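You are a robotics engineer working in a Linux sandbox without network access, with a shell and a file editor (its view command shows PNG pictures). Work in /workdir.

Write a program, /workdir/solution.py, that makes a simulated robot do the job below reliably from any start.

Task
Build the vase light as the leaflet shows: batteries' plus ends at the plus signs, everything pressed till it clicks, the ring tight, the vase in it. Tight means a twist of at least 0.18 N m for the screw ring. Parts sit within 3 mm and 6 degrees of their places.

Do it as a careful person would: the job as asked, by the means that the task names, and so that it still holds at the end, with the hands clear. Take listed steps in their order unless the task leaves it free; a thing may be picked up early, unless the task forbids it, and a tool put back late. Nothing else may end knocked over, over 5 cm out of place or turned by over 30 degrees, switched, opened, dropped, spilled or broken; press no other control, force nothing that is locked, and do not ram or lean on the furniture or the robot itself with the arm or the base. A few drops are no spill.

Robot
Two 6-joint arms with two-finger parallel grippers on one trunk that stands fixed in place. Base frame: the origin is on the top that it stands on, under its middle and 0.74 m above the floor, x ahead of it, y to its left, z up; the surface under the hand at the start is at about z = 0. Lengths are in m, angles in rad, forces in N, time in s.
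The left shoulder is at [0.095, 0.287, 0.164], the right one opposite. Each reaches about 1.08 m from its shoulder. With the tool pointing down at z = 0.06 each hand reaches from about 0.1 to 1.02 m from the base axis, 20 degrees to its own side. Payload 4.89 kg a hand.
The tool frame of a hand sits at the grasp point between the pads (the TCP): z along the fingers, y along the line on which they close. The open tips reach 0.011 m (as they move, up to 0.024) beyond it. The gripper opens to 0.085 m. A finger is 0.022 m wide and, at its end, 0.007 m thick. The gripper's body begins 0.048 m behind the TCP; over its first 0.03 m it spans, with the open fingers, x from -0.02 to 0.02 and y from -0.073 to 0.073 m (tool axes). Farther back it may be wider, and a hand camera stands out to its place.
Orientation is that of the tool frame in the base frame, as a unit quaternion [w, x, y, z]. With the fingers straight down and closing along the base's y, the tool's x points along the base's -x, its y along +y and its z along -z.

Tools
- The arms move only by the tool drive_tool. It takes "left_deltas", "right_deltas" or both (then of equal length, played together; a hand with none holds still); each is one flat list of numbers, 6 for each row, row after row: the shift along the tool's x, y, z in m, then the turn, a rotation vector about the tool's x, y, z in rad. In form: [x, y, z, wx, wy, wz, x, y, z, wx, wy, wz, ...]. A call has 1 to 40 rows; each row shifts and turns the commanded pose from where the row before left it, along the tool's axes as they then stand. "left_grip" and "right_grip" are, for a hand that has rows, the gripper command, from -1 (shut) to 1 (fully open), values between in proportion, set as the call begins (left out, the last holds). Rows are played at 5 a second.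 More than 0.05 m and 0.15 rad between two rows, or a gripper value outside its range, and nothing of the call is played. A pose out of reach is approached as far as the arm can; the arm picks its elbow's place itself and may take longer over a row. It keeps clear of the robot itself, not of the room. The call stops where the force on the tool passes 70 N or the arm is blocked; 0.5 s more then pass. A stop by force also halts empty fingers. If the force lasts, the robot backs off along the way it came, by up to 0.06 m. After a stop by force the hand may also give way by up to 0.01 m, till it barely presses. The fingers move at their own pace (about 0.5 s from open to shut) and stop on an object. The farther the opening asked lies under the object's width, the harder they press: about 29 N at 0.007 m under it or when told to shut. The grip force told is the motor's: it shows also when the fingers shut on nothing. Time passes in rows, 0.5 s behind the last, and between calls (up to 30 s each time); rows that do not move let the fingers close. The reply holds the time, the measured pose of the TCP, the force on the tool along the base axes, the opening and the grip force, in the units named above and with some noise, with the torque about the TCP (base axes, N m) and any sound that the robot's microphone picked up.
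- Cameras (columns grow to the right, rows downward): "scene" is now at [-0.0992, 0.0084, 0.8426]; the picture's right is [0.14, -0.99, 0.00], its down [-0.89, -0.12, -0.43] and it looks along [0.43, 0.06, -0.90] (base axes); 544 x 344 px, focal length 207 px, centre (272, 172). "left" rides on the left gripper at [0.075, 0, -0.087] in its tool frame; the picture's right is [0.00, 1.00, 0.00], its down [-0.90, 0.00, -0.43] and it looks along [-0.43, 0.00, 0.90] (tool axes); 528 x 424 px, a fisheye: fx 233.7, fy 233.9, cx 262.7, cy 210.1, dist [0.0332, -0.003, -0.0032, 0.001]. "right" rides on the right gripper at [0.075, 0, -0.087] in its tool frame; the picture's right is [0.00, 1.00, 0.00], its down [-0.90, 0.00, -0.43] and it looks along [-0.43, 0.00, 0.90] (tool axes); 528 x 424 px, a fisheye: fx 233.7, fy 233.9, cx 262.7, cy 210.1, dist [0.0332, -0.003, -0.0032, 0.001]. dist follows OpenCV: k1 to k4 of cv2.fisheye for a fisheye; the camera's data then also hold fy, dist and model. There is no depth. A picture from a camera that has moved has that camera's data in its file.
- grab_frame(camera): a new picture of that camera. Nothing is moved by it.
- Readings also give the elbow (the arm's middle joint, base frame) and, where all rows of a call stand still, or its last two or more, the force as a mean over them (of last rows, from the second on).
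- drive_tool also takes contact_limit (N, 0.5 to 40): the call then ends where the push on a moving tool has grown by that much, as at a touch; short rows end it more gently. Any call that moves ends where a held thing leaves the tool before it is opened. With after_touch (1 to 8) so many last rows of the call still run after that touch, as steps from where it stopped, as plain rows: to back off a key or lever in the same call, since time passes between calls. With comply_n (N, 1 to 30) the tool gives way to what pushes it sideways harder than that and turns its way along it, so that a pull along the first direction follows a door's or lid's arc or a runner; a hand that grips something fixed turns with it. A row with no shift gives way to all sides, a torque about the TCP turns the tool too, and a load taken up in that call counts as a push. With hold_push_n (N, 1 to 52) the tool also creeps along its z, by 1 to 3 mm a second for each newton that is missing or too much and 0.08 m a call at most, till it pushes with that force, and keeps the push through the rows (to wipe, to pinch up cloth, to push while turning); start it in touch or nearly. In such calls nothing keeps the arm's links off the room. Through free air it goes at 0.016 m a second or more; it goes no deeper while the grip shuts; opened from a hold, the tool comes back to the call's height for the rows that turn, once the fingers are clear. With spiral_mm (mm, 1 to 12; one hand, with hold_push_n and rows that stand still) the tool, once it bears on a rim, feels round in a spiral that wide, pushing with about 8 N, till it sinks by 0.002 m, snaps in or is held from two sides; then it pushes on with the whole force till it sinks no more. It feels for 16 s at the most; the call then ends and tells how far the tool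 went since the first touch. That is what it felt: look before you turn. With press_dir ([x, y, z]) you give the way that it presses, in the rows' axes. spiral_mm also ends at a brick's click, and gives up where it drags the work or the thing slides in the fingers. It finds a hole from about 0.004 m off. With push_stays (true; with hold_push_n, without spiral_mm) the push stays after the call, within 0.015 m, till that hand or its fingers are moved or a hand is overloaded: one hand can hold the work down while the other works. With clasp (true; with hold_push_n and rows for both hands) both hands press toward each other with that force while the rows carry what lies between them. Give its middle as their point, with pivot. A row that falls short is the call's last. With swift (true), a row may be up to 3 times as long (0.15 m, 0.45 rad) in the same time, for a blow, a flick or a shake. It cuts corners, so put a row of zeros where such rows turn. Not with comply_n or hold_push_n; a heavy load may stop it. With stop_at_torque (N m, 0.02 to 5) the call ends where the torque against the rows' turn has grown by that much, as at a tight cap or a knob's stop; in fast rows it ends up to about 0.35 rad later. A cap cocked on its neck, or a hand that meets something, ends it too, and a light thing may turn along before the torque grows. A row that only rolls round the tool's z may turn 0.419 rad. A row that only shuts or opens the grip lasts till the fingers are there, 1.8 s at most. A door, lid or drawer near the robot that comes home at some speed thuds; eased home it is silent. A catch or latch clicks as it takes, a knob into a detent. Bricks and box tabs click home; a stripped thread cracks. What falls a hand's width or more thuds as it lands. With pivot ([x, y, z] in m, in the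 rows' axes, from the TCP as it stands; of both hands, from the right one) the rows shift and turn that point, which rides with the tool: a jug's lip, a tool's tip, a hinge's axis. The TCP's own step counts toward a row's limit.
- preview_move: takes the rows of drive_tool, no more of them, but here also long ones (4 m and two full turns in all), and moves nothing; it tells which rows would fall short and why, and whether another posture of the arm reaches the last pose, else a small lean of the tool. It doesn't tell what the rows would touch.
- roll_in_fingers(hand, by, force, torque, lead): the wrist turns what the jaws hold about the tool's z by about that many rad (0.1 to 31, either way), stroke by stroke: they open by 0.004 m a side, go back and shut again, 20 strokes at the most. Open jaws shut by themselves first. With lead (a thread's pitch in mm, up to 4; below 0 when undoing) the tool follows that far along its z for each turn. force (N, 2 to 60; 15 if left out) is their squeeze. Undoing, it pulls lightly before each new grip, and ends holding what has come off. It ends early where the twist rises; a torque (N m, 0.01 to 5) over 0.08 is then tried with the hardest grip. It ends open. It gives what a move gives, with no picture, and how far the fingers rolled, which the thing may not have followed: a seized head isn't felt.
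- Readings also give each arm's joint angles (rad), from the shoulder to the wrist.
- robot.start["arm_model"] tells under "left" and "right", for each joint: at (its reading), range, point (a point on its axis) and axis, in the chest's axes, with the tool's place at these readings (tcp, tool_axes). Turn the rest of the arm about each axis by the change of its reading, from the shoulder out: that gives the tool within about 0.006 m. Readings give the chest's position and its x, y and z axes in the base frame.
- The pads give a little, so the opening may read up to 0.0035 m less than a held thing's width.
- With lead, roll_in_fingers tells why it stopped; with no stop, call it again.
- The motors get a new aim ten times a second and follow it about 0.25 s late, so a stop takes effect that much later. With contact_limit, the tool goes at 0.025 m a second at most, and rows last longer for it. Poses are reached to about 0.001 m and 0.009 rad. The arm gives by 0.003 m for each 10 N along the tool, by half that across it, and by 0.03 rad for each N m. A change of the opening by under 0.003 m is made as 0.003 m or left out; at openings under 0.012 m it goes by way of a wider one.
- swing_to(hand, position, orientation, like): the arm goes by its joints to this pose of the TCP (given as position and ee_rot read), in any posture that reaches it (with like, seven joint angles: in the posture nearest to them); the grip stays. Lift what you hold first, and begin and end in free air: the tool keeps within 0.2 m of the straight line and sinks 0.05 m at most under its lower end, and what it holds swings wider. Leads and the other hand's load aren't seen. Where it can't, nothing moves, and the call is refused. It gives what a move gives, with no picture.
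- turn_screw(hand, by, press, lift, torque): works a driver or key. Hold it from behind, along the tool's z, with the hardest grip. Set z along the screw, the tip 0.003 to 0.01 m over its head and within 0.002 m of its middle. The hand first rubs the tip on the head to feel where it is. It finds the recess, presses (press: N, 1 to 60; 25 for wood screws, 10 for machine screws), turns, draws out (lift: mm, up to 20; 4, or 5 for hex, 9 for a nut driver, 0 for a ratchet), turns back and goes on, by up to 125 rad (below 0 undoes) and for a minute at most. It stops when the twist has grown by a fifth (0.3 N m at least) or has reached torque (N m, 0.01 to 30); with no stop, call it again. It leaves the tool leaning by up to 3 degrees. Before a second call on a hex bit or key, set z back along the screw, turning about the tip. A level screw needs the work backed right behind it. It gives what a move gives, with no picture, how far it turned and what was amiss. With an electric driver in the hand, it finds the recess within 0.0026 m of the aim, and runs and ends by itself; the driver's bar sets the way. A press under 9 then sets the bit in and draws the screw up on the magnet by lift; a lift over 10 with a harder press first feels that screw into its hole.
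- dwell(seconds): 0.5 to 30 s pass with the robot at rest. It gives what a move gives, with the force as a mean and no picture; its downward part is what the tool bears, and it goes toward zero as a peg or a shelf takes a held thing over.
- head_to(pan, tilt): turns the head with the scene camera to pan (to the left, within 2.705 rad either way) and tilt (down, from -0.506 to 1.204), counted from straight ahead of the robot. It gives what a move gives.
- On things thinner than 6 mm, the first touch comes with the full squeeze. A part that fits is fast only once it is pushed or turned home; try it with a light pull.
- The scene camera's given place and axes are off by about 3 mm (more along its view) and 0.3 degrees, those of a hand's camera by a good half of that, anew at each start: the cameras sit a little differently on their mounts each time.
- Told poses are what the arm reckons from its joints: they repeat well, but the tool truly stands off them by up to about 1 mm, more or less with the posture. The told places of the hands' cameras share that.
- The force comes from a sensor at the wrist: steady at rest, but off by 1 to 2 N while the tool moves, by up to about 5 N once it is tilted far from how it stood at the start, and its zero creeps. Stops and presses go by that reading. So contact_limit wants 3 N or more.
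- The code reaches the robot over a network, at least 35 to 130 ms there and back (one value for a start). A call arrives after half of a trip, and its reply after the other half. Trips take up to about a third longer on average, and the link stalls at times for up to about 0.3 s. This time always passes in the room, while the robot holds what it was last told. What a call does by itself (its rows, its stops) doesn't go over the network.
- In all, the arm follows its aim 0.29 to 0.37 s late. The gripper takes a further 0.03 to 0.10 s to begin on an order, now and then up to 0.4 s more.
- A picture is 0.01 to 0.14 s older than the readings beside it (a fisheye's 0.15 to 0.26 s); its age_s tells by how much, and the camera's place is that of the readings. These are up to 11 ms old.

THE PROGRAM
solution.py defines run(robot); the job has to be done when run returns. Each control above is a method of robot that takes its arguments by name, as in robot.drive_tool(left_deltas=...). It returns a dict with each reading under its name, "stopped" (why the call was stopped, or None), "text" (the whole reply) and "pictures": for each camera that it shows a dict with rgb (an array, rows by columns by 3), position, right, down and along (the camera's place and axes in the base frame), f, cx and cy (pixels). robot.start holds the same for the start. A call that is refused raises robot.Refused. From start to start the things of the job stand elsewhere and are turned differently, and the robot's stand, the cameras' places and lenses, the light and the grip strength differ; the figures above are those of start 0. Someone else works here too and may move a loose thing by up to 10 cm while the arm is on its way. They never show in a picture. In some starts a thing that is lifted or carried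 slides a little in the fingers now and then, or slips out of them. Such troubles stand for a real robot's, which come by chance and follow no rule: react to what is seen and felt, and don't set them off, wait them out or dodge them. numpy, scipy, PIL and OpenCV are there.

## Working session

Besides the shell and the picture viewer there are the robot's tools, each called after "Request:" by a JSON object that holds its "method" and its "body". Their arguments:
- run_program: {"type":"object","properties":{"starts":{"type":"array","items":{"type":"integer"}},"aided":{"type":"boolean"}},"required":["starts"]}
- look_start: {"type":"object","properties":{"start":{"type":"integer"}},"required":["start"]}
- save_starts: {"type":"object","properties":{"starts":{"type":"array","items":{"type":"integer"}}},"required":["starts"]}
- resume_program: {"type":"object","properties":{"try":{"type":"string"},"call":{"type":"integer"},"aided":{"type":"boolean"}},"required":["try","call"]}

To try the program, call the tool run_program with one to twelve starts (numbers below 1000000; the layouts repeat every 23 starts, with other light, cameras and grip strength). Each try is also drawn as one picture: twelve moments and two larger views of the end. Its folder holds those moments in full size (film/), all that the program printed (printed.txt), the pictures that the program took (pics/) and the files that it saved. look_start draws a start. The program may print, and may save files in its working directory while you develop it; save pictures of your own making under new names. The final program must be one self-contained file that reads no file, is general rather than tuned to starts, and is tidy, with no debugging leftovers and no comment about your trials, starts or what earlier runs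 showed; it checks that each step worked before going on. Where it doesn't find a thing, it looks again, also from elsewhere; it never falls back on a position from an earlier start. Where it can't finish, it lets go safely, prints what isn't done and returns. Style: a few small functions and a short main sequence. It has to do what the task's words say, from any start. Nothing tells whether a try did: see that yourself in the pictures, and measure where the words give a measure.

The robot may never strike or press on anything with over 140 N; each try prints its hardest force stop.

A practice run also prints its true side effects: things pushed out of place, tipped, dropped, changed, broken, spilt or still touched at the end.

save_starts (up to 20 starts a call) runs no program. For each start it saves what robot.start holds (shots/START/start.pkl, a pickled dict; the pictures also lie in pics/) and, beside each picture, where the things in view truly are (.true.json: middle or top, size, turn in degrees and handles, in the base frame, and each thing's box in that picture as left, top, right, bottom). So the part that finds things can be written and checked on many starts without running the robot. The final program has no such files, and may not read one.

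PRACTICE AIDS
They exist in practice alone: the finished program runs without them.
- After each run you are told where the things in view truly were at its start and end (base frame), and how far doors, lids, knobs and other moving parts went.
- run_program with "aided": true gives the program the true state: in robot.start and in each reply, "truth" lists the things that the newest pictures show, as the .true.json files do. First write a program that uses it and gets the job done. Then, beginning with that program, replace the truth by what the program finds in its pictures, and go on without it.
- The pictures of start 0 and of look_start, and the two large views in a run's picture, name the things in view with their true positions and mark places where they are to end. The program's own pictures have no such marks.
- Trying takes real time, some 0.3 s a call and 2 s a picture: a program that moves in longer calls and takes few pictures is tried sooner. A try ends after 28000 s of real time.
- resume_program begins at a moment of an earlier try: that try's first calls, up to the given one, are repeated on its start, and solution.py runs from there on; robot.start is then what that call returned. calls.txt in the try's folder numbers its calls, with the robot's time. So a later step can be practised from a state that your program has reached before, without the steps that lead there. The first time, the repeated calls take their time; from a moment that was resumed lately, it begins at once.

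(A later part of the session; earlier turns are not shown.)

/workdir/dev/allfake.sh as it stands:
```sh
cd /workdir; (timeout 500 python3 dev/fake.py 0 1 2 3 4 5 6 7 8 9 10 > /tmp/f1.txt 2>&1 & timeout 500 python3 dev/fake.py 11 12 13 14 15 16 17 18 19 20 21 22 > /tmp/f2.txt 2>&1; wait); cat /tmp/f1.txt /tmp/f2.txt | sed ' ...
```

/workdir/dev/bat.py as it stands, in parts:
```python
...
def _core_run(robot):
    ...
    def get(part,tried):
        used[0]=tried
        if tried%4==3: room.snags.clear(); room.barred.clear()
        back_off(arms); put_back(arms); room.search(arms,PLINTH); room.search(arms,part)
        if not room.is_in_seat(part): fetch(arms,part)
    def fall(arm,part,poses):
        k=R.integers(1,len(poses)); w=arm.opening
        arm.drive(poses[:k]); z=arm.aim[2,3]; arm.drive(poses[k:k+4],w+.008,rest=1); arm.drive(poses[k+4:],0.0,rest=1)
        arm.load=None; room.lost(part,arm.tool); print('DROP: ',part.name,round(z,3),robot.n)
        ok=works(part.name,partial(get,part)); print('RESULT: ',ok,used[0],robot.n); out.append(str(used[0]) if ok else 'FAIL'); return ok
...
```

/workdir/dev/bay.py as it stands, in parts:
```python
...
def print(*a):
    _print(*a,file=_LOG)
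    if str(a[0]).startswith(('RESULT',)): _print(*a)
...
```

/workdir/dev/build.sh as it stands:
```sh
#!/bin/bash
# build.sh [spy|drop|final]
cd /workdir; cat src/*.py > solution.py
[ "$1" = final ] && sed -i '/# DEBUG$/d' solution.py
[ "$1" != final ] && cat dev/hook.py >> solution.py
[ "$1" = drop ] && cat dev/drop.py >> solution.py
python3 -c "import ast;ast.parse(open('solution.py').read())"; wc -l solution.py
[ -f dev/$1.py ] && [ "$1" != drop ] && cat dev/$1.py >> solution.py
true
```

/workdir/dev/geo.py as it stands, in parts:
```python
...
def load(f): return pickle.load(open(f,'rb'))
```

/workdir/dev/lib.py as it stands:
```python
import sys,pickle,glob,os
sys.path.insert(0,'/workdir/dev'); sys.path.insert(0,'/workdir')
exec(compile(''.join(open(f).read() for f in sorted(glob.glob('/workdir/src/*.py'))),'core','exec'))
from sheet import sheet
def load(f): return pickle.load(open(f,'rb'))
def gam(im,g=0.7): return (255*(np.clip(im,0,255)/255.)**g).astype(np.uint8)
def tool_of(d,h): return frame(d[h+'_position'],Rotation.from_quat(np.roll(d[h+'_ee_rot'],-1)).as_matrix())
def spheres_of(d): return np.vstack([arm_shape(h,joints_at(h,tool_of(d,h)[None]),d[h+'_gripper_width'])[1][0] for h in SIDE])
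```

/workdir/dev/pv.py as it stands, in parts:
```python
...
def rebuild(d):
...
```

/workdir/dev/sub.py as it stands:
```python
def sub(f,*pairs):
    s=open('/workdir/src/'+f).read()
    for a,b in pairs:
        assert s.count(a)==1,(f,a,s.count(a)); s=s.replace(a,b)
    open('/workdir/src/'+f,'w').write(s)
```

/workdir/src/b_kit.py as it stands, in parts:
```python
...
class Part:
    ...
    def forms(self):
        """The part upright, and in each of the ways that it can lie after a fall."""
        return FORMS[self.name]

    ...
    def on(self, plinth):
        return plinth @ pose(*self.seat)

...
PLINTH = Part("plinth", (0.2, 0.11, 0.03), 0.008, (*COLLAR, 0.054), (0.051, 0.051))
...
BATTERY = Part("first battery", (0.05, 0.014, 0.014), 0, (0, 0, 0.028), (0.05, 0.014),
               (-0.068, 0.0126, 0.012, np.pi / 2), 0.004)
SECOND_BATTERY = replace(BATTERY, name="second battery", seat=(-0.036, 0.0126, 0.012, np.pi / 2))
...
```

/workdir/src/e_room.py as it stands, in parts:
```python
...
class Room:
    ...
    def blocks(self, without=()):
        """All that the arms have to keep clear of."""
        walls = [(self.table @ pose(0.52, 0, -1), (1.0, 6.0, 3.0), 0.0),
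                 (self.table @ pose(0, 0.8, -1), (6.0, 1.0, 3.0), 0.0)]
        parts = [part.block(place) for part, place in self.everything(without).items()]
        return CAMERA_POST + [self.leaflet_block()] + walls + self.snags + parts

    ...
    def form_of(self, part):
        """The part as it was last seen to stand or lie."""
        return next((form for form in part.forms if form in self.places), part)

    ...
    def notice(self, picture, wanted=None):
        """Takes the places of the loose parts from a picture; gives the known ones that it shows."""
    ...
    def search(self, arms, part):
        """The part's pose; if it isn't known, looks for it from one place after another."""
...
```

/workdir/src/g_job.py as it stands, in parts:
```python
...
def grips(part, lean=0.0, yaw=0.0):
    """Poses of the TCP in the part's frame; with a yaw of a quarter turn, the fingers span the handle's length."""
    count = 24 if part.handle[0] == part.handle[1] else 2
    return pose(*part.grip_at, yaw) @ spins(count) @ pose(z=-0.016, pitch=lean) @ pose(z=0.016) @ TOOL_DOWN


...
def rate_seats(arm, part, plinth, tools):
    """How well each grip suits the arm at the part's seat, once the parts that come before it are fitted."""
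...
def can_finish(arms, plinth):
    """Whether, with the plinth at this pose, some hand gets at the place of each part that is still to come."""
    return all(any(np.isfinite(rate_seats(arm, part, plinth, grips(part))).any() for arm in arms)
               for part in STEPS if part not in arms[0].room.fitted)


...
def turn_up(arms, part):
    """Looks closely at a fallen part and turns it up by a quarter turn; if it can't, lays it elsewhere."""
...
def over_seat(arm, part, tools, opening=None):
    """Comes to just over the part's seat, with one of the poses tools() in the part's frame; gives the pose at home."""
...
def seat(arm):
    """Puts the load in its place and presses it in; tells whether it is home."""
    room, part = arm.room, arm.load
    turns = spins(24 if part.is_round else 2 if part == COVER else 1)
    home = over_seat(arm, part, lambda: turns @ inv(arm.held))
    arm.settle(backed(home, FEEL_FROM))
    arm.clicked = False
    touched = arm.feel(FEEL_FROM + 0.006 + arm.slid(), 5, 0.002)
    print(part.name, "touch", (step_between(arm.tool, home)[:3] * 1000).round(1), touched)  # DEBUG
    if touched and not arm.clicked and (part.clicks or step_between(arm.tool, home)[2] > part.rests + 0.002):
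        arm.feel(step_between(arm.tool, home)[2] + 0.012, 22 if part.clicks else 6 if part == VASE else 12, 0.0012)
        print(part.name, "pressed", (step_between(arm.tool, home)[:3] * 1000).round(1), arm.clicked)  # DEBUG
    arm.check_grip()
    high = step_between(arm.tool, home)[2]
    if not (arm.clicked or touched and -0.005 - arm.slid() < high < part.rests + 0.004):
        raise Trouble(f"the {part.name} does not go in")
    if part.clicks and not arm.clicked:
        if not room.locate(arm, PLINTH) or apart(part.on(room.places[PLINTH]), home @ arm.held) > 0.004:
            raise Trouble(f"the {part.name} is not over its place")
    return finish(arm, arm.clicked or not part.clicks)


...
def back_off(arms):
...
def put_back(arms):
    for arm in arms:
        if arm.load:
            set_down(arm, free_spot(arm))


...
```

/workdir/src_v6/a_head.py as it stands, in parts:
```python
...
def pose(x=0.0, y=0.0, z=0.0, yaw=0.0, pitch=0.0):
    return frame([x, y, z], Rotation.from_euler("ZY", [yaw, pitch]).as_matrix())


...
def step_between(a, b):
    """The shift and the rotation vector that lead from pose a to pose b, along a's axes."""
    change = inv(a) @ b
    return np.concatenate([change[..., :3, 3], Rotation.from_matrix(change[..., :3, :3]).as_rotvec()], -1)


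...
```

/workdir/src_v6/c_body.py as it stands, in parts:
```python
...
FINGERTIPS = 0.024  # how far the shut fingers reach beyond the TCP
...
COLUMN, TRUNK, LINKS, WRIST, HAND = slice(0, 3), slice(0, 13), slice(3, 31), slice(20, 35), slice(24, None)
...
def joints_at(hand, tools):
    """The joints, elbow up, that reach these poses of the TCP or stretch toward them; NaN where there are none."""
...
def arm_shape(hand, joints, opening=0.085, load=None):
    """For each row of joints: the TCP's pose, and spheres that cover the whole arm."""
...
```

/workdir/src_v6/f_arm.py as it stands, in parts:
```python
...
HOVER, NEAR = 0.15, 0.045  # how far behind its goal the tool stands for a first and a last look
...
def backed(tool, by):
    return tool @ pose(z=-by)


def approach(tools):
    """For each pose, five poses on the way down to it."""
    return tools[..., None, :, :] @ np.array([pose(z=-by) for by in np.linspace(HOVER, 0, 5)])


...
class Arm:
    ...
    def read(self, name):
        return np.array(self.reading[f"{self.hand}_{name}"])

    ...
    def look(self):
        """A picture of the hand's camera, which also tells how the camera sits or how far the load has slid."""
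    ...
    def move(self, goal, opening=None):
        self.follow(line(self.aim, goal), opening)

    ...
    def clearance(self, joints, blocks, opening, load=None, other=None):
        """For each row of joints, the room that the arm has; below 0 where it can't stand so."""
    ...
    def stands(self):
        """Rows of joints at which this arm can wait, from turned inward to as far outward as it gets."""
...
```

Request:
{"method": "run_program", "body": {"starts": [322,325,329,331], "aided": true}}

```text
start 322: the program ran to its end; ended at 1180 s after 615 calls; force stops 0; side effects: none; picture: runs/062_start322/film.png
truly, at the start (base frame, m): walnut plinth middle [0.187, 0.051, 0.021], turned 93.0 degrees; diffuser cap middle [0.28, -0.123, 0.008], turned -128.0 degrees; orange bud vase middle [0.368, -0.207, 0.058], turned -107.0 degrees; battery middle [0.446, 0.343, 0.015], turned -104.0 degrees; battery middle [0.436, 0.301, 0.015], turned -104.0 degrees; battery cover middle [0.319, 0.299, 0.01], turned 30.0 degrees; lamp puck middle [0.416, -0.083, 0.012], turned 98.0 degrees; screw ring middle [0.186, -0.12, 0.016], turned -94.0 degrees; dimmer knob middle [0.123, 0.259, 0.009], turned -167.0 degrees; cell holder middle [0.441, 0.323, 0.006], turned -104.0 degrees; leaflet middle [0.608, -0.11, 0.133], turned -94.0 degrees
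truly, at the end (base frame, m): walnut plinth middle [0.184, 0.049, 0.021], turned 92.0 degrees; diffuser cap middle [0.28, -0.123, 0.008], turned -128.0 degrees; orange bud vase middle [0.368, -0.207, 0.058], turned -107.0 degrees; battery middle [0.307, -0.036, 0.025], turned 176.0 degrees; battery middle [0.175, -0.019, 0.019], turned 92.0 degrees; battery cover middle [0.319, 0.299, 0.01], turned 30.0 degrees; lamp puck middle [0.416, -0.083, 0.012], turned 98.0 degrees; screw ring middle [0.186, -0.12, 0.016], turned -94.0 degrees; dimmer knob middle [0.123, 0.259, 0.009], turned -167.0 degrees; cell holder middle [0.441, 0.323, 0.006], turned -104.0 degrees; dome nut middle [0.208, -0.46, 0.009], turned -90.0 degrees; corner post middle [0.285, -0.465, 0.054], turned -90.0 degrees
0 | 0 seat fit0 0 | 0 0 0 FAIL

start 325: the program ran to its end; ended at 363 s after 222 calls; force stops 0; side effects: none; picture: runs/062_start325/film.png
truly, at the start (base frame, m): walnut plinth middle [0.5, 0.378, 0.021], turned 144.0 degrees; diffuser cap middle [0.405, 0.142, 0.008], turned 142.0 degrees; orange bud vase middle [0.213, 0.16, 0.058], turned 147.0 degrees; battery middle [0.581, 0.548, 0.015], turned -116.0 degrees; battery middle [0.562, 0.508, 0.015], turned -116.0 degrees; battery cover middle [0.32, 0.469, 0.01], turned 126.0 degrees; lamp puck middle [0.313, 0.256, 0.012], turned 126.0 degrees; screw ring middle [0.116, 0.076, 0.016], turned 75.0 degrees; dimmer knob middle [0.404, 0.559, 0.009], turned -18.0 degrees; leaflet middle [0.484, -0.04, 0.133], turned -146.0 degrees; cell holder middle [0.572, 0.529, 0.006], turned -116.0 degrees
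truly, at the end (base frame, m): walnut plinth middle [0.501, 0.377, 0.021], turned 144.0 degrees; diffuser cap middle [0.405, 0.142, 0.008], turned 142.0 degrees; orange bud vase middle [0.213, 0.16, 0.058], turned 147.0 degrees; battery middle [0.521, 0.352, 0.028], turned -171.0 degrees; battery middle [0.549, 0.327, 0.019], turned -35.0 degrees; battery cover middle [0.32, 0.469, 0.01], turned 126.0 degrees; lamp puck middle [0.313, 0.256, 0.012], turned 126.0 degrees; screw ring middle [0.116, 0.076, 0.016], turned 75.0 degrees; dimmer knob middle [0.404, 0.559, 0.009], turned -18.0 degrees; leaflet middle [0.484, -0.04, 0.133], turned -146.0 degrees; cell holder middle [0.572, 0.529, 0.006], turned -116.0 degrees; corner post middle [-0.057, -0.106, 0.054], turned -135.0 degrees
0 | 0 0 seat fit0 1 | 1 FAIL

start 329: the program ran to its end; ended at 154 s after 81 calls; force stops 0; side effects: none; picture: runs/062_start329/film.png
truly, at the start (base frame, m): walnut plinth middle [0.284, 0.398, 0.021], turned -58.0 degrees; diffuser cap middle [0.414, 0.176, 0.008], turned 105.0 degrees; orange bud vase middle [0.119, -0.05, 0.058], turned -54.0 degrees; battery middle [0.616, 0.537, 0.015], turned -129.0 degrees; battery middle [0.588, 0.503, 0.015], turned -129.0 degrees; battery cover middle [0.531, 0.331, 0.01], turned -31.0 degrees; lamp puck middle [0.276, 0.043, 0.012], turned 179.0 degrees; screw ring middle [0.112, 0.067, 0.016], turned -85.0 degrees; dimmer knob middle [0.41, 0.495, 0.009], turned 143.0 degrees; leaflet middle [0.506, 0.034, 0.133], turned -128.0 degrees; cell holder middle [0.603, 0.521, 0.006], turned -129.0 degrees
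truly, at the end (base frame, m): walnut plinth middle [0.285, 0.356, 0.021], turned -69.0 degrees; diffuser cap middle [0.414, 0.176, 0.008], turned 105.0 degrees; orange bud vase middle [0.119, -0.05, 0.058], turned -54.0 degrees; battery middle [0.275, 0.425, 0.028], turned -68.0 degrees; battery middle [0.588, 0.503, 0.015], turned -129.0 degrees; battery cover middle [0.531, 0.331, 0.01], turned -31.0 degrees; lamp puck middle [0.276, 0.043, 0.012], turned 179.0 degrees; screw ring middle [0.112, 0.067, 0.016], turned -85.0 degrees; dimmer knob middle [0.41, 0.495, 0.009], turned 143.0 degrees; leaflet middle [0.506, 0.034, 0.133], turned -128.0 degrees
0 | 0 seat fitFAIL

start 331: the program ran to its end; ended at 96 s after 59 calls; force stops 0; side effects: none; picture: runs/062_start331/film.png
truly, at the start (base frame, m): walnut plinth middle [0.36, 0.372, 0.021], turned 112.0 degrees; diffuser cap middle [0.263, 0.148, 0.008], turned -89.0 degrees; orange bud vase middle [0.107, 0.117, 0.058], turned 28.0 degrees; battery middle [0.562, 0.536, 0.015], turned -112.0 degrees; battery middle [0.546, 0.496, 0.015], turned -112.0 degrees; battery cover middle [0.291, 0.622, 0.01], turned -86.0 degrees; lamp puck middle [0.135, 0.264, 0.012], turned -41.0 degrees; screw ring middle [0.026, 0.252, 0.016], turned 161.0 degrees; dimmer knob middle [0.494, 0.424, 0.009], turned -66.0 degrees; leaflet middle [0.503, -0.033, 0.133], turned -140.0 degrees; cell holder middle [0.554, 0.517, 0.006], turned -112.0 degrees
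truly, at the end (base frame, m): walnut plinth middle [0.36, 0.372, 0.021], turned 112.0 degrees; diffuser cap middle [0.263, 0.148, 0.008], turned -89.0 degrees; orange bud vase middle [0.107, 0.117, 0.058], turned 28.0 degrees; battery middle [0.562, 0.536, 0.015], turned -112.0 degrees; battery middle [0.377, 0.307, 0.028], turned 102.0 degrees; battery cover middle [0.291, 0.622, 0.01], turned -86.0 degrees; lamp puck middle [0.135, 0.264, 0.012], turned -41.0 degrees; screw ring middle [0.026, 0.252, 0.016], turned 161.0 degrees; dimmer knob middle [0.494, 0.424, 0.009], turned -66.0 degrees; leaflet middle [0.503, -0.033, 0.133], turned -140.0 degrees; cell holder middle [0.554, 0.517, 0.006], turned -112.0 degrees
0 | FAIL
```

```bash
cd /workdir; for s in 331 329 325; do echo == $s; grep -v "^#.* t[0-9]" runs/062_start$s/log.txt | tail -22 | sed 's/(\S* \S*)//g' | cut -c1-170; done
```

```text
== 331
#45 pic left first battery ['home_in', 'come_over', 'take']
      seen cov(1.1 1.0 0.2d) kno pli(-0.6 -0.3 -0.2d) bat(1.5 -0.3 0.1d)
#47 pic left first battery ['home_in', 'come_over', 'take']
      seen kno bat(1.4 -0.2 0.5d)
RESULT:  True 0 52
DROP:  first battery 0.156 56
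#59 pic left first battery ['look_at', 'search', 'get']
      seen cov(3.1 -0.1 0.1d) bat(-0.5 -2.2 3.2d) kno pli(-0.4 0.4 -0.2d) cap bat0.42+NEW[0.377 0.307 0.01 ](0.2 -0.1 14.0d)
first battery: the first battery has fallen over
first battery: the first battery has fallen over
first battery: the first battery has fallen over
first battery: the first battery has fallen over
first battery: the first battery has fallen over
first battery: the first battery has fallen over
first battery: the first battery has fallen over
first battery: the first battery has fallen over
first battery: the first battery has fallen over
first battery: the first battery has fallen over
first battery: the first battery has fallen over
first battery: the first battery has fallen over
RESULT:  False 11 59
cpu 6.1
== 329
      seen cov(-0.4 -0.0 0.1d) cap pli(-0.8 -0.0 0.5d) bat(-0.5 -0.5 -1.0d)
#64 pic right first battery ['home_in', 'come_over', 'take']
      seen cap bat(-0.2 -0.5 -0.4d)
RESULT:  True 0 72
DROP:  first battery 0.173 77
#81 pic left first battery ['look_at', 'search', 'get']
      seen cov(-1.9 -1.3 0.0d) bat(-0.5 -1.9 1.9d) cap kno puc pli(0.0 -1.1 0.3d) bat+NEW[0.274 0.425 0.016](-1.2 0.2 -3.4d)
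RESULT:  True 0 81
FIT:  81
first battery: the left hand can't get over the place of the first battery
first battery: the left hand can't get over the place of the first battery
first battery: the left hand can't get over the place of the first battery
first battery: the left hand can't get over the place of the first battery
first battery: the left hand can't get over the place of the first battery
first battery: the left hand can't get over the place of the first battery
first battery: the left hand can't get over the place of the first battery
first battery: the left hand can't get over the place of the first battery
first battery: the left hand can't get over the place of the first battery
first battery: the left hand can't get over the place of the first battery
first battery: the left hand can't get over the place of the first battery
first battery: the left hand can't get over the place of the first battery
cpu 12.4
== 325
#206 pic left second battery ['home_in', 'come_over', 'take']
      seen pli(-0.6 0.0 -0.1d) cov(-0.8 -2.3 179.6d) puc bat(-0.5 -0.0 179.3d)
#208 pic left second battery ['home_in', 'come_over', 'take']
      seen bat(-1.1 0.1 -179.9d)
RESULT:  True 1 215
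DROP:  second battery 0.156 219
#222 pic left second battery ['look_at', 'search', 'get']
      seen pli(0.4 -0.4 -0.4d) kno cov(-0.5 -2.8 179.9d) puc bat0.42+NEW[0.521 0.352 0.01 ](0.1 -0.4 -31.6d)
second battery: the second battery has fallen over
second battery: the second battery has fallen over
second battery: the second battery has fallen over
second battery: the second battery has fallen over
second battery: the second battery has fallen over
second battery: the second battery has fallen over
second battery: the second battery has fallen over
second battery: the second battery has fallen over
second battery: the second battery has fallen over
second battery: the second battery has fallen over
second battery: the second battery has fallen over
second battery: the second battery has fallen over
RESULT:  False 11 222
cpu 24.1
```

```bash
cd /workdir/dev; grep -v "^#.* t[0-9]" ../runs/062_start322/log.txt | tail -32 | sed 's/(\S* \S*)//g' | cut -c1-150 | uniq | tail -22; cat > t4.py <<'E'
from pv import *
d=load('/workdir/runs/062_start329/p081.pkl'); room,arm=rebuild(d)
arms=room.arms; arms[0].other,arms[1].other=arms[1],arms[0]
for p,pl in room.places.items(): room.first_seen[p.forms[0]]=pl
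room.first_seen[BATTERY]=room.places[SECOND_BATTERY]
for a in arms: a.retreat=np.array([[9,9,9,.1]])
for a in arms: a.retreat = arm_shape(a.hand, a.stands()[-1:])[1][0, TRUNK]
room.bare[:]=True; P=arm.look(); room.notice(P)
part=BATTERY; pl=room.places[PLINTH]
print(step_between(part.on(pl),room.places[part]).round(3),can_finish(arms,pl))
tips = pose(z=part.size[2] + FINGERTIPS - part.grip_at[2]) @ grips(part)
for a in arms:
    print(a.hand,rate_seats(a,part,pl,grips(part)),rate_seats(a,part,pl,tips))
    for T in (grips(part),tips):
        j=joints_at(a.hand,approach(part.on(pl)@T).reshape(-1,4,4)); print((a.clearance(j,room.blocks(without=[PLINTH,part]),.026)*1000).round(1))
cv2.imwrite('/tmp/a.png',cv2.resize(gam(P.shot['rgb'])[:,:,::-1],None,fx=2,fy=2))
E
python3 t4.py
```

```text
second battery: the second battery is not seen
#599 pic right second battery ['look_at', 'search', 'get']
      seen pli(2.1 -1.5 -0.2d) cov(1.7 -0.1 -180.0d) puc cap vas rin
#601 pic right second battery ['look_at', 'search', 'get']
      seen pli(2.0 -1.0 -0.2d) cov(0.9 -0.6 -179.9d) puc cap kno vas rin
#603 pic right second battery ['look_at', 'search', 'get']
      seen pli(1.1 -1.4 -0.2d) puc cap vas rin
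#605 pic left second battery ['look_at', 'search', 'get']
      seen pli(1.0 -0.2 -0.2d) cov(0.9 -1.1 179.8d) puc cap vas
#607 pic right second battery ['look_at', 'search', 'get']
      seen pli(2.0 -0.2 -0.2d) cov(-1.0 0.8 179.9d) cap kno rin
#609 pic left second battery ['look_at', 'search', 'get']
      seen pli(1.0 0.2 -0.4d) cov(0.5 -0.6 179.7d) cap kno rin puc
#611 pic right second battery ['look_at', 'search', 'get']
      seen puc cap vas rin
#613 pic left second battery ['look_at', 'search', 'get']
      seen pli(0.4 0.6 -0.2d) cov(-0.8 -0.5 179.7d)
#615 pic left second battery ['look_at', 'search', 'get']
      seen cov(0.3 0.4 179.9d) kno
second battery: the second battery is not seen
RESULT:  False 11 615
cpu 177.2
[ 0.    0.    0.    0.    0.   -0.04] True
left [-inf -inf] [-inf -inf]
[-19.9 -18.5 -19.5 -31.7 -29.6 -19.9 -18.5 -13.5  -2.1  -9.3]
[-19.9 -19.2 -15.3 -29.7 -31.6 -19.9 -19.2 -15.3  -6.   -7. ]
right [-1.24 -0.85] [-inf -inf]
[14.7 14.4 14.4 14.6 15.1 14.7 14.4 14.4 14.6 15.1]
[-1.  14.4 14.3 14.5 14.8 -1.  14.4 14.3 14.5 14.9]
```

```bash
cd /workdir/dev; n=$(grep -n "DROP" ../runs/062_start322/log.txt | tail -1 | cut -d: -f1); sed -n "$((n)),$((n+50))p" ../runs/062_start322/log.txt | sed 's/(\S* \S*)//g' | cut -c1-170
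```

```text
DROP:  second battery 0.121 232
#233 t411 l rise<back_off<get n6 [0.1965, 0.0144, 0.2006] F [0.1, -0.1, -0.6] w 0.0 23.5
#234 t413 l travel<look_at<search n5 [0.1581, 0.0132, 0.3004] F [0.5, -0.9, -0.6] w 0.0852 0.1
#235 pic left second battery ['look_at', 'search', 'get']
      seen pli(0.6 0.4 -0.0d) cov(-1.0 -1.1 -179.8d) cap kno vas rin
#236 t416 l travel<look_at<search n7 [0.1635, -0.0063, 0.3003] F [0.1, -0.6, -0.4] w 0.0852 0.0
#237 pic left second battery ['look_at', 'search', 'get']
      seen pli(0.3 0.3 -0.0d) puc cap kno vas rin
#238 t419 l travel<look_at<search n7 [0.0875, 0.0459, 0.3604] F [0.5, -0.3, 0.0] w 0.0852 0.1
#239 pic left second battery ['look_at', 'search', 'get']
      seen pli(0.4 0.5 0.0d) puc cap kno vas rin bat+NEW[0.157 0.002 0.023](5.0 8.5 67.5d)
#240 t422 l travel<home_in<come_over n8 [0.1681, -0.0377, 0.2012] F [0.4, 0.0, 0.2] w 0.0268 0.1
#241 pic left second battery ['home_in', 'come_over', 'take']
      seen pli(0.0 -0.1 0.1d) rin bat(7.6 10.7 74.9d)!WRONG
#242 t425 l move<home_in<come_over n5 [0.1716, -0.0398, 0.0961] F [0.0, -0.2, 0.1] w 0.0268 0.1
#243 pic left second battery ['home_in', 'come_over', 'take']
      seen pli(0.0 -0.1 -0.0d) rin bat(6.7 9.3 74.1d)
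#244 t427 l move<home_in<come_over n4 [0.1577, -0.0005, 0.0951] F [0.7, -0.7, -0.2] w 0.0268 0.0
#245 t429 l grasp<take<fetch n1 [0.1577, -0.0005, 0.095] F [0.7, -0.6, 0.0] w 0.0196 0.0
#246 t430 l move<settle<grasp n3 [0.1578, 0.0045, 0.0848] F [0.3, -0.5, 0.0] w 0.0196 0.1
#247 t431 l move<settle<grasp n3 [0.157, 0.0053, 0.0848] F [0.5, -0.7, 0.3] w 0.0196 0.0
#248 t433 l move<settle<grasp n3 [0.1561, 0.0052, 0.0847] F [0.6, -0.7, 0.2] w 0.0196 0.2
#249 t436 l feel<lower<grasp n16 [0.1567, 0.0055, 0.0539] F [1.1, -0.4, 1.1] w 0.02 0.5 stopped in row 13 : the force on the tool changed by as much as was asked; the com
#250 t437 l feel<lower<grasp n6 [0.1566, 0.0055, 0.0539] F [1.4, -0.6, 0.5] w 0.02 0.3 stopped in row 3 : the force on the tool changed by as much as was asked; the comma
#251 t439 l grasp<take<fetch n1 [0.1569, 0.0055, 0.0544] F [3.7, 0.2, 0.1] w 0.014 25.6
#252 t441 l lift<fetch<get n4 [0.1564, 0.0054, 0.0618] F [3.1, -0.2, -1.3] w 0.014 26.0
#253 t443 l move<lift<fetch n6 [0.1554, 0.0056, 0.2037] F [1.1, -0.4, -1.0] w 0.014 25.8
#254 t446 l travel<set_down<fetch n10 [0.3131, -0.0379, 0.1819] F [-0.1, 0.0, -0.6] w 0.014 25.6
#255 t448 l move<set_down<fetch n5 [0.3127, -0.0379, 0.0659] F [0.1, 0.2, -0.6] w 0.014 25.8
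#256 t450 l feel<lower<set_down n17 [0.3131, -0.038, 0.042] F [0.2, -0.1, 1.2] w 0.014 25.8 stopped in row 11 : the force on the tool changed by as much as was asked; the
#257 t451 l feel<lower<set_down n9 [0.3131, -0.0381, 0.042] F [0.4, -0.1, 0.3] w 0.014 25.9 stopped in row 3 : the force on the tool changed by as much as was asked; the 
#258 t453 l release<set_down<fetch n1 [0.3131, -0.0381, 0.042] F [0.2, 0.1, -0.3] w 0.02 0.0
#259 t455 l move<release<set_down n6 [0.313, -0.0379, 0.1918] F [0.2, -0.5, -0.7] w 0.02 0.0
#260 t457 l travel<home_in<come_over n4 [0.3569, -0.0546, 0.1775] F [0.2, -0.2, 0.2] w 0.0268 0.1
#261 pic left second battery ['home_in', 'come_over', 'take']
      moved walnut plinth ([0.187, 0.05, 0.021], 93.0, 0) -> ([0.184, 0.049, 0.021], 92.0, 0)
      seen puc cap rin
not seen second battery
#262 t459 l travel<look_at<search n5 [0.3591, -0.0427, 0.2997] F [0.2, -0.2, -0.6] w 0.0852 0.1
#263 pic left second battery ['look_at', 'search', 'fetch']
      seen pli(0.8 -0.8 -0.2d) cov(0.0 -2.4 179.8d) puc cap kno vas rin
#264 t461 l travel<look_at<search n3 [0.359, -0.0427, 0.2996] F [0.3, 0.0, -0.6] w 0.0852 0.1
#265 pic left second battery ['look_at', 'search', 'fetch']
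      seen pli(0.7 -0.7 -0.2d) cov(-0.2 -2.5 179.7d) puc cap kno vas rin
#266 t465 r stand_aside<travel<look_at n8 [0.4921, -0.3707, 0.2347] F [0.7, 0.3, 0.5] w 0.0852 0.1
#267 t467 l travel<look_at<search n7 [0.2801, -0.175, 0.2994] F [0.1, -0.5, -0.5] w 0.0852 0.1
#268 pic left second battery ['look_at', 'search', 'fetch']
      seen pli(1.1 -0.5 -0.4d) puc cap vas rin
#269 t471 l travel<look_at<search n11 [0.472, 0.1076, 0.3601] F [0.2, -0.2, -0.7] w 0.0852 0.1
#270 pic left second battery ['look_at', 'search', 'fetch']
      seen cov(0.5 -0.8 179.8d) puc cap vas rin
```

```bash
cd /workdir/dev; cat > /tmp/e.py <<'E'
import sys; sys.path.insert(0,'/workdir/dev')
from sub import sub
sub('g_job.py',('''    tips = pose(z=part.size[2] + FINGERTIPS - part.grip_at[2]) @ grips(part)
    arm = max(arms, key=lambda arm: rate_seats(arm, part, arm.room.places[PLINTH], tips).max())
    home = over_seat(arm, part, lambda: tips, 0.0)
''','''    arm = max(arms, key=lambda arm: rate_seats(arm, part, arm.room.places[PLINTH], grips(part)).max())
    home = backed(over_seat(arm, part, lambda: grips(part), 0.0), part.size[2] + FINGERTIPS - part.grip_at[2])
'''),
('''    high = step_between(arm.tool, home)[2]
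    print(part.name, "fingertips: ", round(high * 1000, 1), arm.clicked)  # DEBUG
    arm.move(backed(home, HOVER))
''','''    high = step_between(arm.tool, home)[2]
    print(part.name, "fingertips: ", round(high * 1000, 1), arm.clicked)  # DEBUG
    arm.move(backed(home, HOVER - 0.015))
'''))
s=open('bat.py').read()
s=s.replace("back_off(arms); put_back(arms); room.search(arms,PLINTH); room.search(arms,part)\n","back_off(arms); put_back(arms)\n        for _ in range(6):\n            room.search(arms,PLINTH)\n            if room.form_of(part).tipped: turn_up(arms, room.form_of(part))\n        room.search(arms,part)\n")
open('bat.py','w').write(s)
E
python3 /tmp/e.py; cd ..; bash dev/build.sh bat
```

```text
1769 solution.py
```

Request:
{"method": "run_program", "body": {"starts": [322,325,329,331], "aided": true}}

```text
start 322: the program ran to its end; ended at 673 s after 379 calls; force stops 0; side effects: none; picture: runs/063_start322/film.png
truly, at the start (base frame, m): walnut plinth middle [0.187, 0.051, 0.021], turned 93.0 degrees; diffuser cap middle [0.28, -0.123, 0.008], turned -128.0 degrees; orange bud vase middle [0.368, -0.207, 0.058], turned -107.0 degrees; battery middle [0.446, 0.343, 0.015], turned -104.0 degrees; battery middle [0.436, 0.301, 0.015], turned -104.0 degrees; battery cover middle [0.319, 0.299, 0.01], turned 30.0 degrees; lamp puck middle [0.416, -0.083, 0.012], turned 98.0 degrees; screw ring middle [0.186, -0.12, 0.016], turned -94.0 degrees; dimmer knob middle [0.123, 0.259, 0.009], turned -167.0 degrees; cell holder middle [0.441, 0.323, 0.006], turned -104.0 degrees; leaflet middle [0.608, -0.11, 0.133], turned -94.0 degrees
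truly, at the end (base frame, m): walnut plinth middle [0.186, 0.049, 0.021], turned 93.0 degrees; diffuser cap middle [0.28, -0.123, 0.008], turned -128.0 degrees; orange bud vase middle [0.368, -0.207, 0.058], turned -107.0 degrees; battery middle [0.176, 0.012, 0.019], turned 93.0 degrees; battery middle [0.178, -0.019, 0.019], turned -88.0 degrees; battery cover middle [0.319, 0.299, 0.01], turned 30.0 degrees; lamp puck middle [0.416, -0.083, 0.012], turned 98.0 degrees; screw ring middle [0.186, -0.12, 0.016], turned -94.0 degrees; dimmer knob middle [0.123, 0.259, 0.009], turned -167.0 degrees; leaflet middle [0.608, -0.11, 0.133], turned -94.0 degrees
0 | 0 1 0 seat fit0 0 | 0 1 1 1 fit0

start 325: the program ran to its end; ended at 593 s after 364 calls; force stops 0; side effects: none; picture: runs/063_start325/film.png
truly, at the start (base frame, m): walnut plinth middle [0.5, 0.378, 0.021], turned 144.0 degrees; diffuser cap middle [0.405, 0.142, 0.008], turned 142.0 degrees; orange bud vase middle [0.213, 0.16, 0.058], turned 147.0 degrees; battery middle [0.581, 0.548, 0.015], turned -116.0 degrees; battery middle [0.562, 0.508, 0.015], turned -116.0 degrees; battery cover middle [0.32, 0.469, 0.01], turned 126.0 degrees; lamp puck middle [0.313, 0.256, 0.012], turned 126.0 degrees; screw ring middle [0.116, 0.076, 0.016], turned 75.0 degrees; dimmer knob middle [0.404, 0.559, 0.009], turned -18.0 degrees; leaflet middle [0.484, -0.04, 0.133], turned -146.0 degrees; cell holder middle [0.572, 0.529, 0.006], turned -116.0 degrees
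truly, at the end (base frame, m): walnut plinth middle [0.5, 0.378, 0.021], turned 144.0 degrees; diffuser cap middle [0.405, 0.142, 0.008], turned 142.0 degrees; orange bud vase middle [0.213, 0.16, 0.058], turned 147.0 degrees; battery middle [0.523, 0.347, 0.019], turned -35.0 degrees; battery middle [0.549, 0.328, 0.019], turned -36.0 degrees; battery cover middle [0.32, 0.469, 0.01], turned 126.0 degrees; lamp puck middle [0.313, 0.256, 0.012], turned 126.0 degrees; screw ring middle [0.116, 0.076, 0.016], turned 75.0 degrees; dimmer knob middle [0.404, 0.559, 0.009], turned -18.0 degrees; cell holder middle [0.572, 0.529, 0.005], turned -116.0 degrees; leaflet middle [0.484, -0.04, 0.133], turned -146.0 degrees; corner post middle [-0.057, -0.106, 0.054], turned -135.0 degrees
1 | 0 0 0 0 fit1 0 | 1 0 seat fit0

start 329: the program ran to its end; ended at 508 s after 269 calls; force stops 0; side effects: none; picture: runs/063_start329/film.png
truly, at the start (base frame, m): walnut plinth middle [0.284, 0.398, 0.021], turned -58.0 degrees; diffuser cap middle [0.414, 0.176, 0.008], turned 105.0 degrees; orange bud vase middle [0.119, -0.05, 0.058], turned -54.0 degrees; battery middle [0.616, 0.537, 0.015], turned -129.0 degrees; battery middle [0.588, 0.503, 0.015], turned -129.0 degrees; battery cover middle [0.531, 0.331, 0.01], turned -31.0 degrees; lamp puck middle [0.276, 0.043, 0.012], turned 179.0 degrees; screw ring middle [0.112, 0.067, 0.016], turned -85.0 degrees; dimmer knob middle [0.41, 0.495, 0.009], turned 143.0 degrees; leaflet middle [0.506, 0.034, 0.133], turned -128.0 degrees; cell holder middle [0.603, 0.521, 0.006], turned -129.0 degrees
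truly, at the end (base frame, m): walnut plinth middle [0.282, 0.354, 0.021], turned -66.0 degrees; diffuser cap middle [0.414, 0.176, 0.008], turned 105.0 degrees; orange bud vase middle [0.119, -0.05, 0.058], turned -54.0 degrees; battery middle [0.265, 0.421, 0.019], turned -67.0 degrees; battery middle [0.278, 0.392, 0.019], turned -64.0 degrees; battery cover middle [0.531, 0.331, 0.01], turned -31.0 degrees; lamp puck middle [0.276, 0.043, 0.012], turned 179.0 degrees; screw ring middle [0.112, 0.067, 0.016], turned -85.0 degrees; dimmer knob middle [0.41, 0.495, 0.009], turned 143.0 degrees; leaflet middle [0.506, 0.034, 0.133], turned -128.0 degrees
0 | 1 0 seat fit0 0 | 1 0 seat fit0

start 331: the program ran to its end; ended at 481 s after 283 calls; force stops 0; side effects: none; picture: runs/063_start331/film.png
truly, at the start (base frame, m): walnut plinth middle [0.36, 0.372, 0.021], turned 112.0 degrees; diffuser cap middle [0.263, 0.148, 0.008], turned -89.0 degrees; orange bud vase middle [0.107, 0.117, 0.058], turned 28.0 degrees; battery middle [0.562, 0.536, 0.015], turned -112.0 degrees; battery middle [0.546, 0.496, 0.015], turned -112.0 degrees; battery cover middle [0.291, 0.622, 0.01], turned -86.0 degrees; lamp puck middle [0.135, 0.264, 0.012], turned -41.0 degrees; screw ring middle [0.026, 0.252, 0.016], turned 161.0 degrees; dimmer knob middle [0.494, 0.424, 0.009], turned -66.0 degrees; leaflet middle [0.503, -0.033, 0.133], turned -140.0 degrees; cell holder middle [0.554, 0.517, 0.006], turned -112.0 degrees
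truly, at the end (base frame, m): walnut plinth middle [0.36, 0.372, 0.021], turned 112.0 degrees; diffuser cap middle [0.263, 0.148, 0.008], turned -89.0 degrees; orange bud vase middle [0.107, 0.117, 0.058], turned 28.0 degrees; battery middle [0.363, 0.334, 0.019], turned 111.0 degrees; battery middle [0.375, 0.304, 0.019], turned 113.0 degrees; battery cover middle [0.291, 0.622, 0.01], turned -86.0 degrees; lamp puck middle [0.135, 0.264, 0.012], turned -41.0 degrees; screw ring middle [0.026, 0.252, 0.016], turned 161.0 degrees; dimmer knob middle [0.494, 0.424, 0.009], turned -66.0 degrees; leaflet middle [0.503, -0.033, 0.133], turned -140.0 degrees; cell holder middle [0.554, 0.517, 0.006], turned -112.0 degrees
0 | 0 1 0 0 fit0 0 | 0 0 seat fit0
```

```bash
cd /workdir; export OMP_NUM_THREADS=1 OPENBLAS_NUM_THREADS=1; awk 'length>120 && !/DEBUG/{print FILENAME": "FNR}' src/*.py; python3 -m pyflakes <(cat src/*.py) 2>&1 | head; bash dev/allfake.sh 2>&1 | tail -26 | cut -c1-160; cat dev/drop.py | head -50; bash dev/build.sh drop
```

```text
python3.13: No module named pyflakes
0 cpu 2 t 287  l:bat l:bat l:cov l:puc l:cap l:rin r:kno r:vas []
1 cpu 4 t 300  l:bat l:bat l:cov l:puc l:cap r:rin/0.2 r:rin r:kno r:vas []
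2 cpu 13 t 341  r:bat r:bat r:cov r:puc l:cap/0.5 l:cap l:rin l:kno l:vas []
3 cpu 2 t 296  l:bat l:bat l:cov/0.2 l:cov l:puc l:cap l:rin l:kno l:vas []
4 cpu 4 t 307  r:bat r:bat l:cov/0.5 r:cov r:puc r:cap r:rin r:kno r:vas []
5 cpu 9 t 360  l:bat r:bat l:bat l:cov/0.2 l:cov r:puc r:cap r:rin l:kno/0.2 l:kno l:vas []
6 cpu 44 t 427  r:pli (0.04,2) l:bat l:bat r:bat l:cov/0.4 l:cov r:puc r:cap/0.4 r:cap r:rin l:kno r:kno r:vas []
7 cpu 24 t 435  r:pli (0.03,-41) l:bat r:bat l:bat r:bat l:cov r:cov r:puc r:cap r:rin l:kno l:vas []
8 cpu 9 t 318  r:bat r:bat r:cov l:puc l:cap l:rin r:kno r:vas []
9 cpu 16 t 361  l:bat l:bat l:cov r:puc l:puc l:cap r:rin l:rin l:kno l:vas []
10 cpu 5 t 370  l:bat l:bat l:cov l:puc r:cap/0.2 r:cap r:rin/0.2 r:rin l:kno/0.2 l:kno l:vas []
11 cpu 6 t 338  r:bat r:bat l:cov/0.3 l:cov l:puc l:cap l:rin/0.2 l:rin l:kno l:vas []
12 cpu 5 t 410  l:bat/0.2 l:bat/0.2 l:bat/0.2 l:bat l:bat/0.2 l:bat l:cov l:puc r:cap/0.2 r:cap r:rin l:kno r:vas []
13 cpu 2 t 276  l:bat l:bat l:cov r:puc r:cap r:rin l:kno r:vas []
14 cpu 10 t 285  l:bat l:bat r:cov r:puc r:cap r:rin l:kno l:vas []
15 cpu 3 t 297  l:bat l:bat l:cov r:puc l:cap r:rin l:kno l:vas []
16 cpu 10 t 311  l:bat l:bat l:cov l:puc l:cap/0.2 r:cap r:rin r:kno r:vas []
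17 cpu 33 t 319  l:pli (0.03,5) l:bat l:bat l:cov r:puc r:cap r:rin l:kno r:kno r:vas []
18 cpu 34 t 426  l:bat r:bat l:bat r:bat l:cov r:cov r:puc r:cap r:rin l:kno r:kno r:vas []
19 cpu 8 t 333  l:bat l:bat r:cov r:puc r:cap l:rin r:kno r:vas []
20 cpu 8 t 394  l:bat l:bat r:bat l:bat l:cov l:puc l:cap r:rin/0.2 r:rin l:kno l:vas []
21 cpu 26 t 370  l:pli (0.03,0) l:bat l:bat l:cov r:puc l:puc l:cap r:rin/0.2 l:rin l:kno l:vas []
22 cpu 6 t 300  l:bat l:bat r:cov r:puc r:cap l:rin l:kno l:vas []

# ---- practice only: lets things fall on purpose, to try the recovery
_follow0=Arm.follow; _R=[]; _when={}
def _follow(self,poses,opening=None):
    if not _R:
        _R.append(np.random.default_rng(int(np.asarray(self.robot.start['pictures']['scene']['rgb'])[:50].sum())))
        for p in STEPS:
            if _R[0].random()<dict(battery=.15,cover=.2,vase=.35).get(p.kind,.65): _when[p]=_R[0].choice([0,1,1,1,2,3],p=[.35,.15,.15,.15,.15,.05])
        print('# drops',{p.name:int(k) for p,k in _when.items()})
    if self.load in _when:
        _when[self.load]-=1
        if _when[self.load]<0:
            del _when[self.load]; k=_R[0].integers(len(poses)//2,len(poses)) if len(poses)<7 else _R[0].integers(1,len(poses)); w=self.opening
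            self.drive(poses[:k]); print('DROP: ',self.load.name,self.aim[:3,3].round(2))
            self.drive(poses[k:k+4],min(w+.012,.085),rest=1); self.drive(opening=0.0,rest=1); self.opening=w; self.check_grip()
    return _follow0(self,poses,opening)
Arm.follow=_follow
1786 solution.py
```

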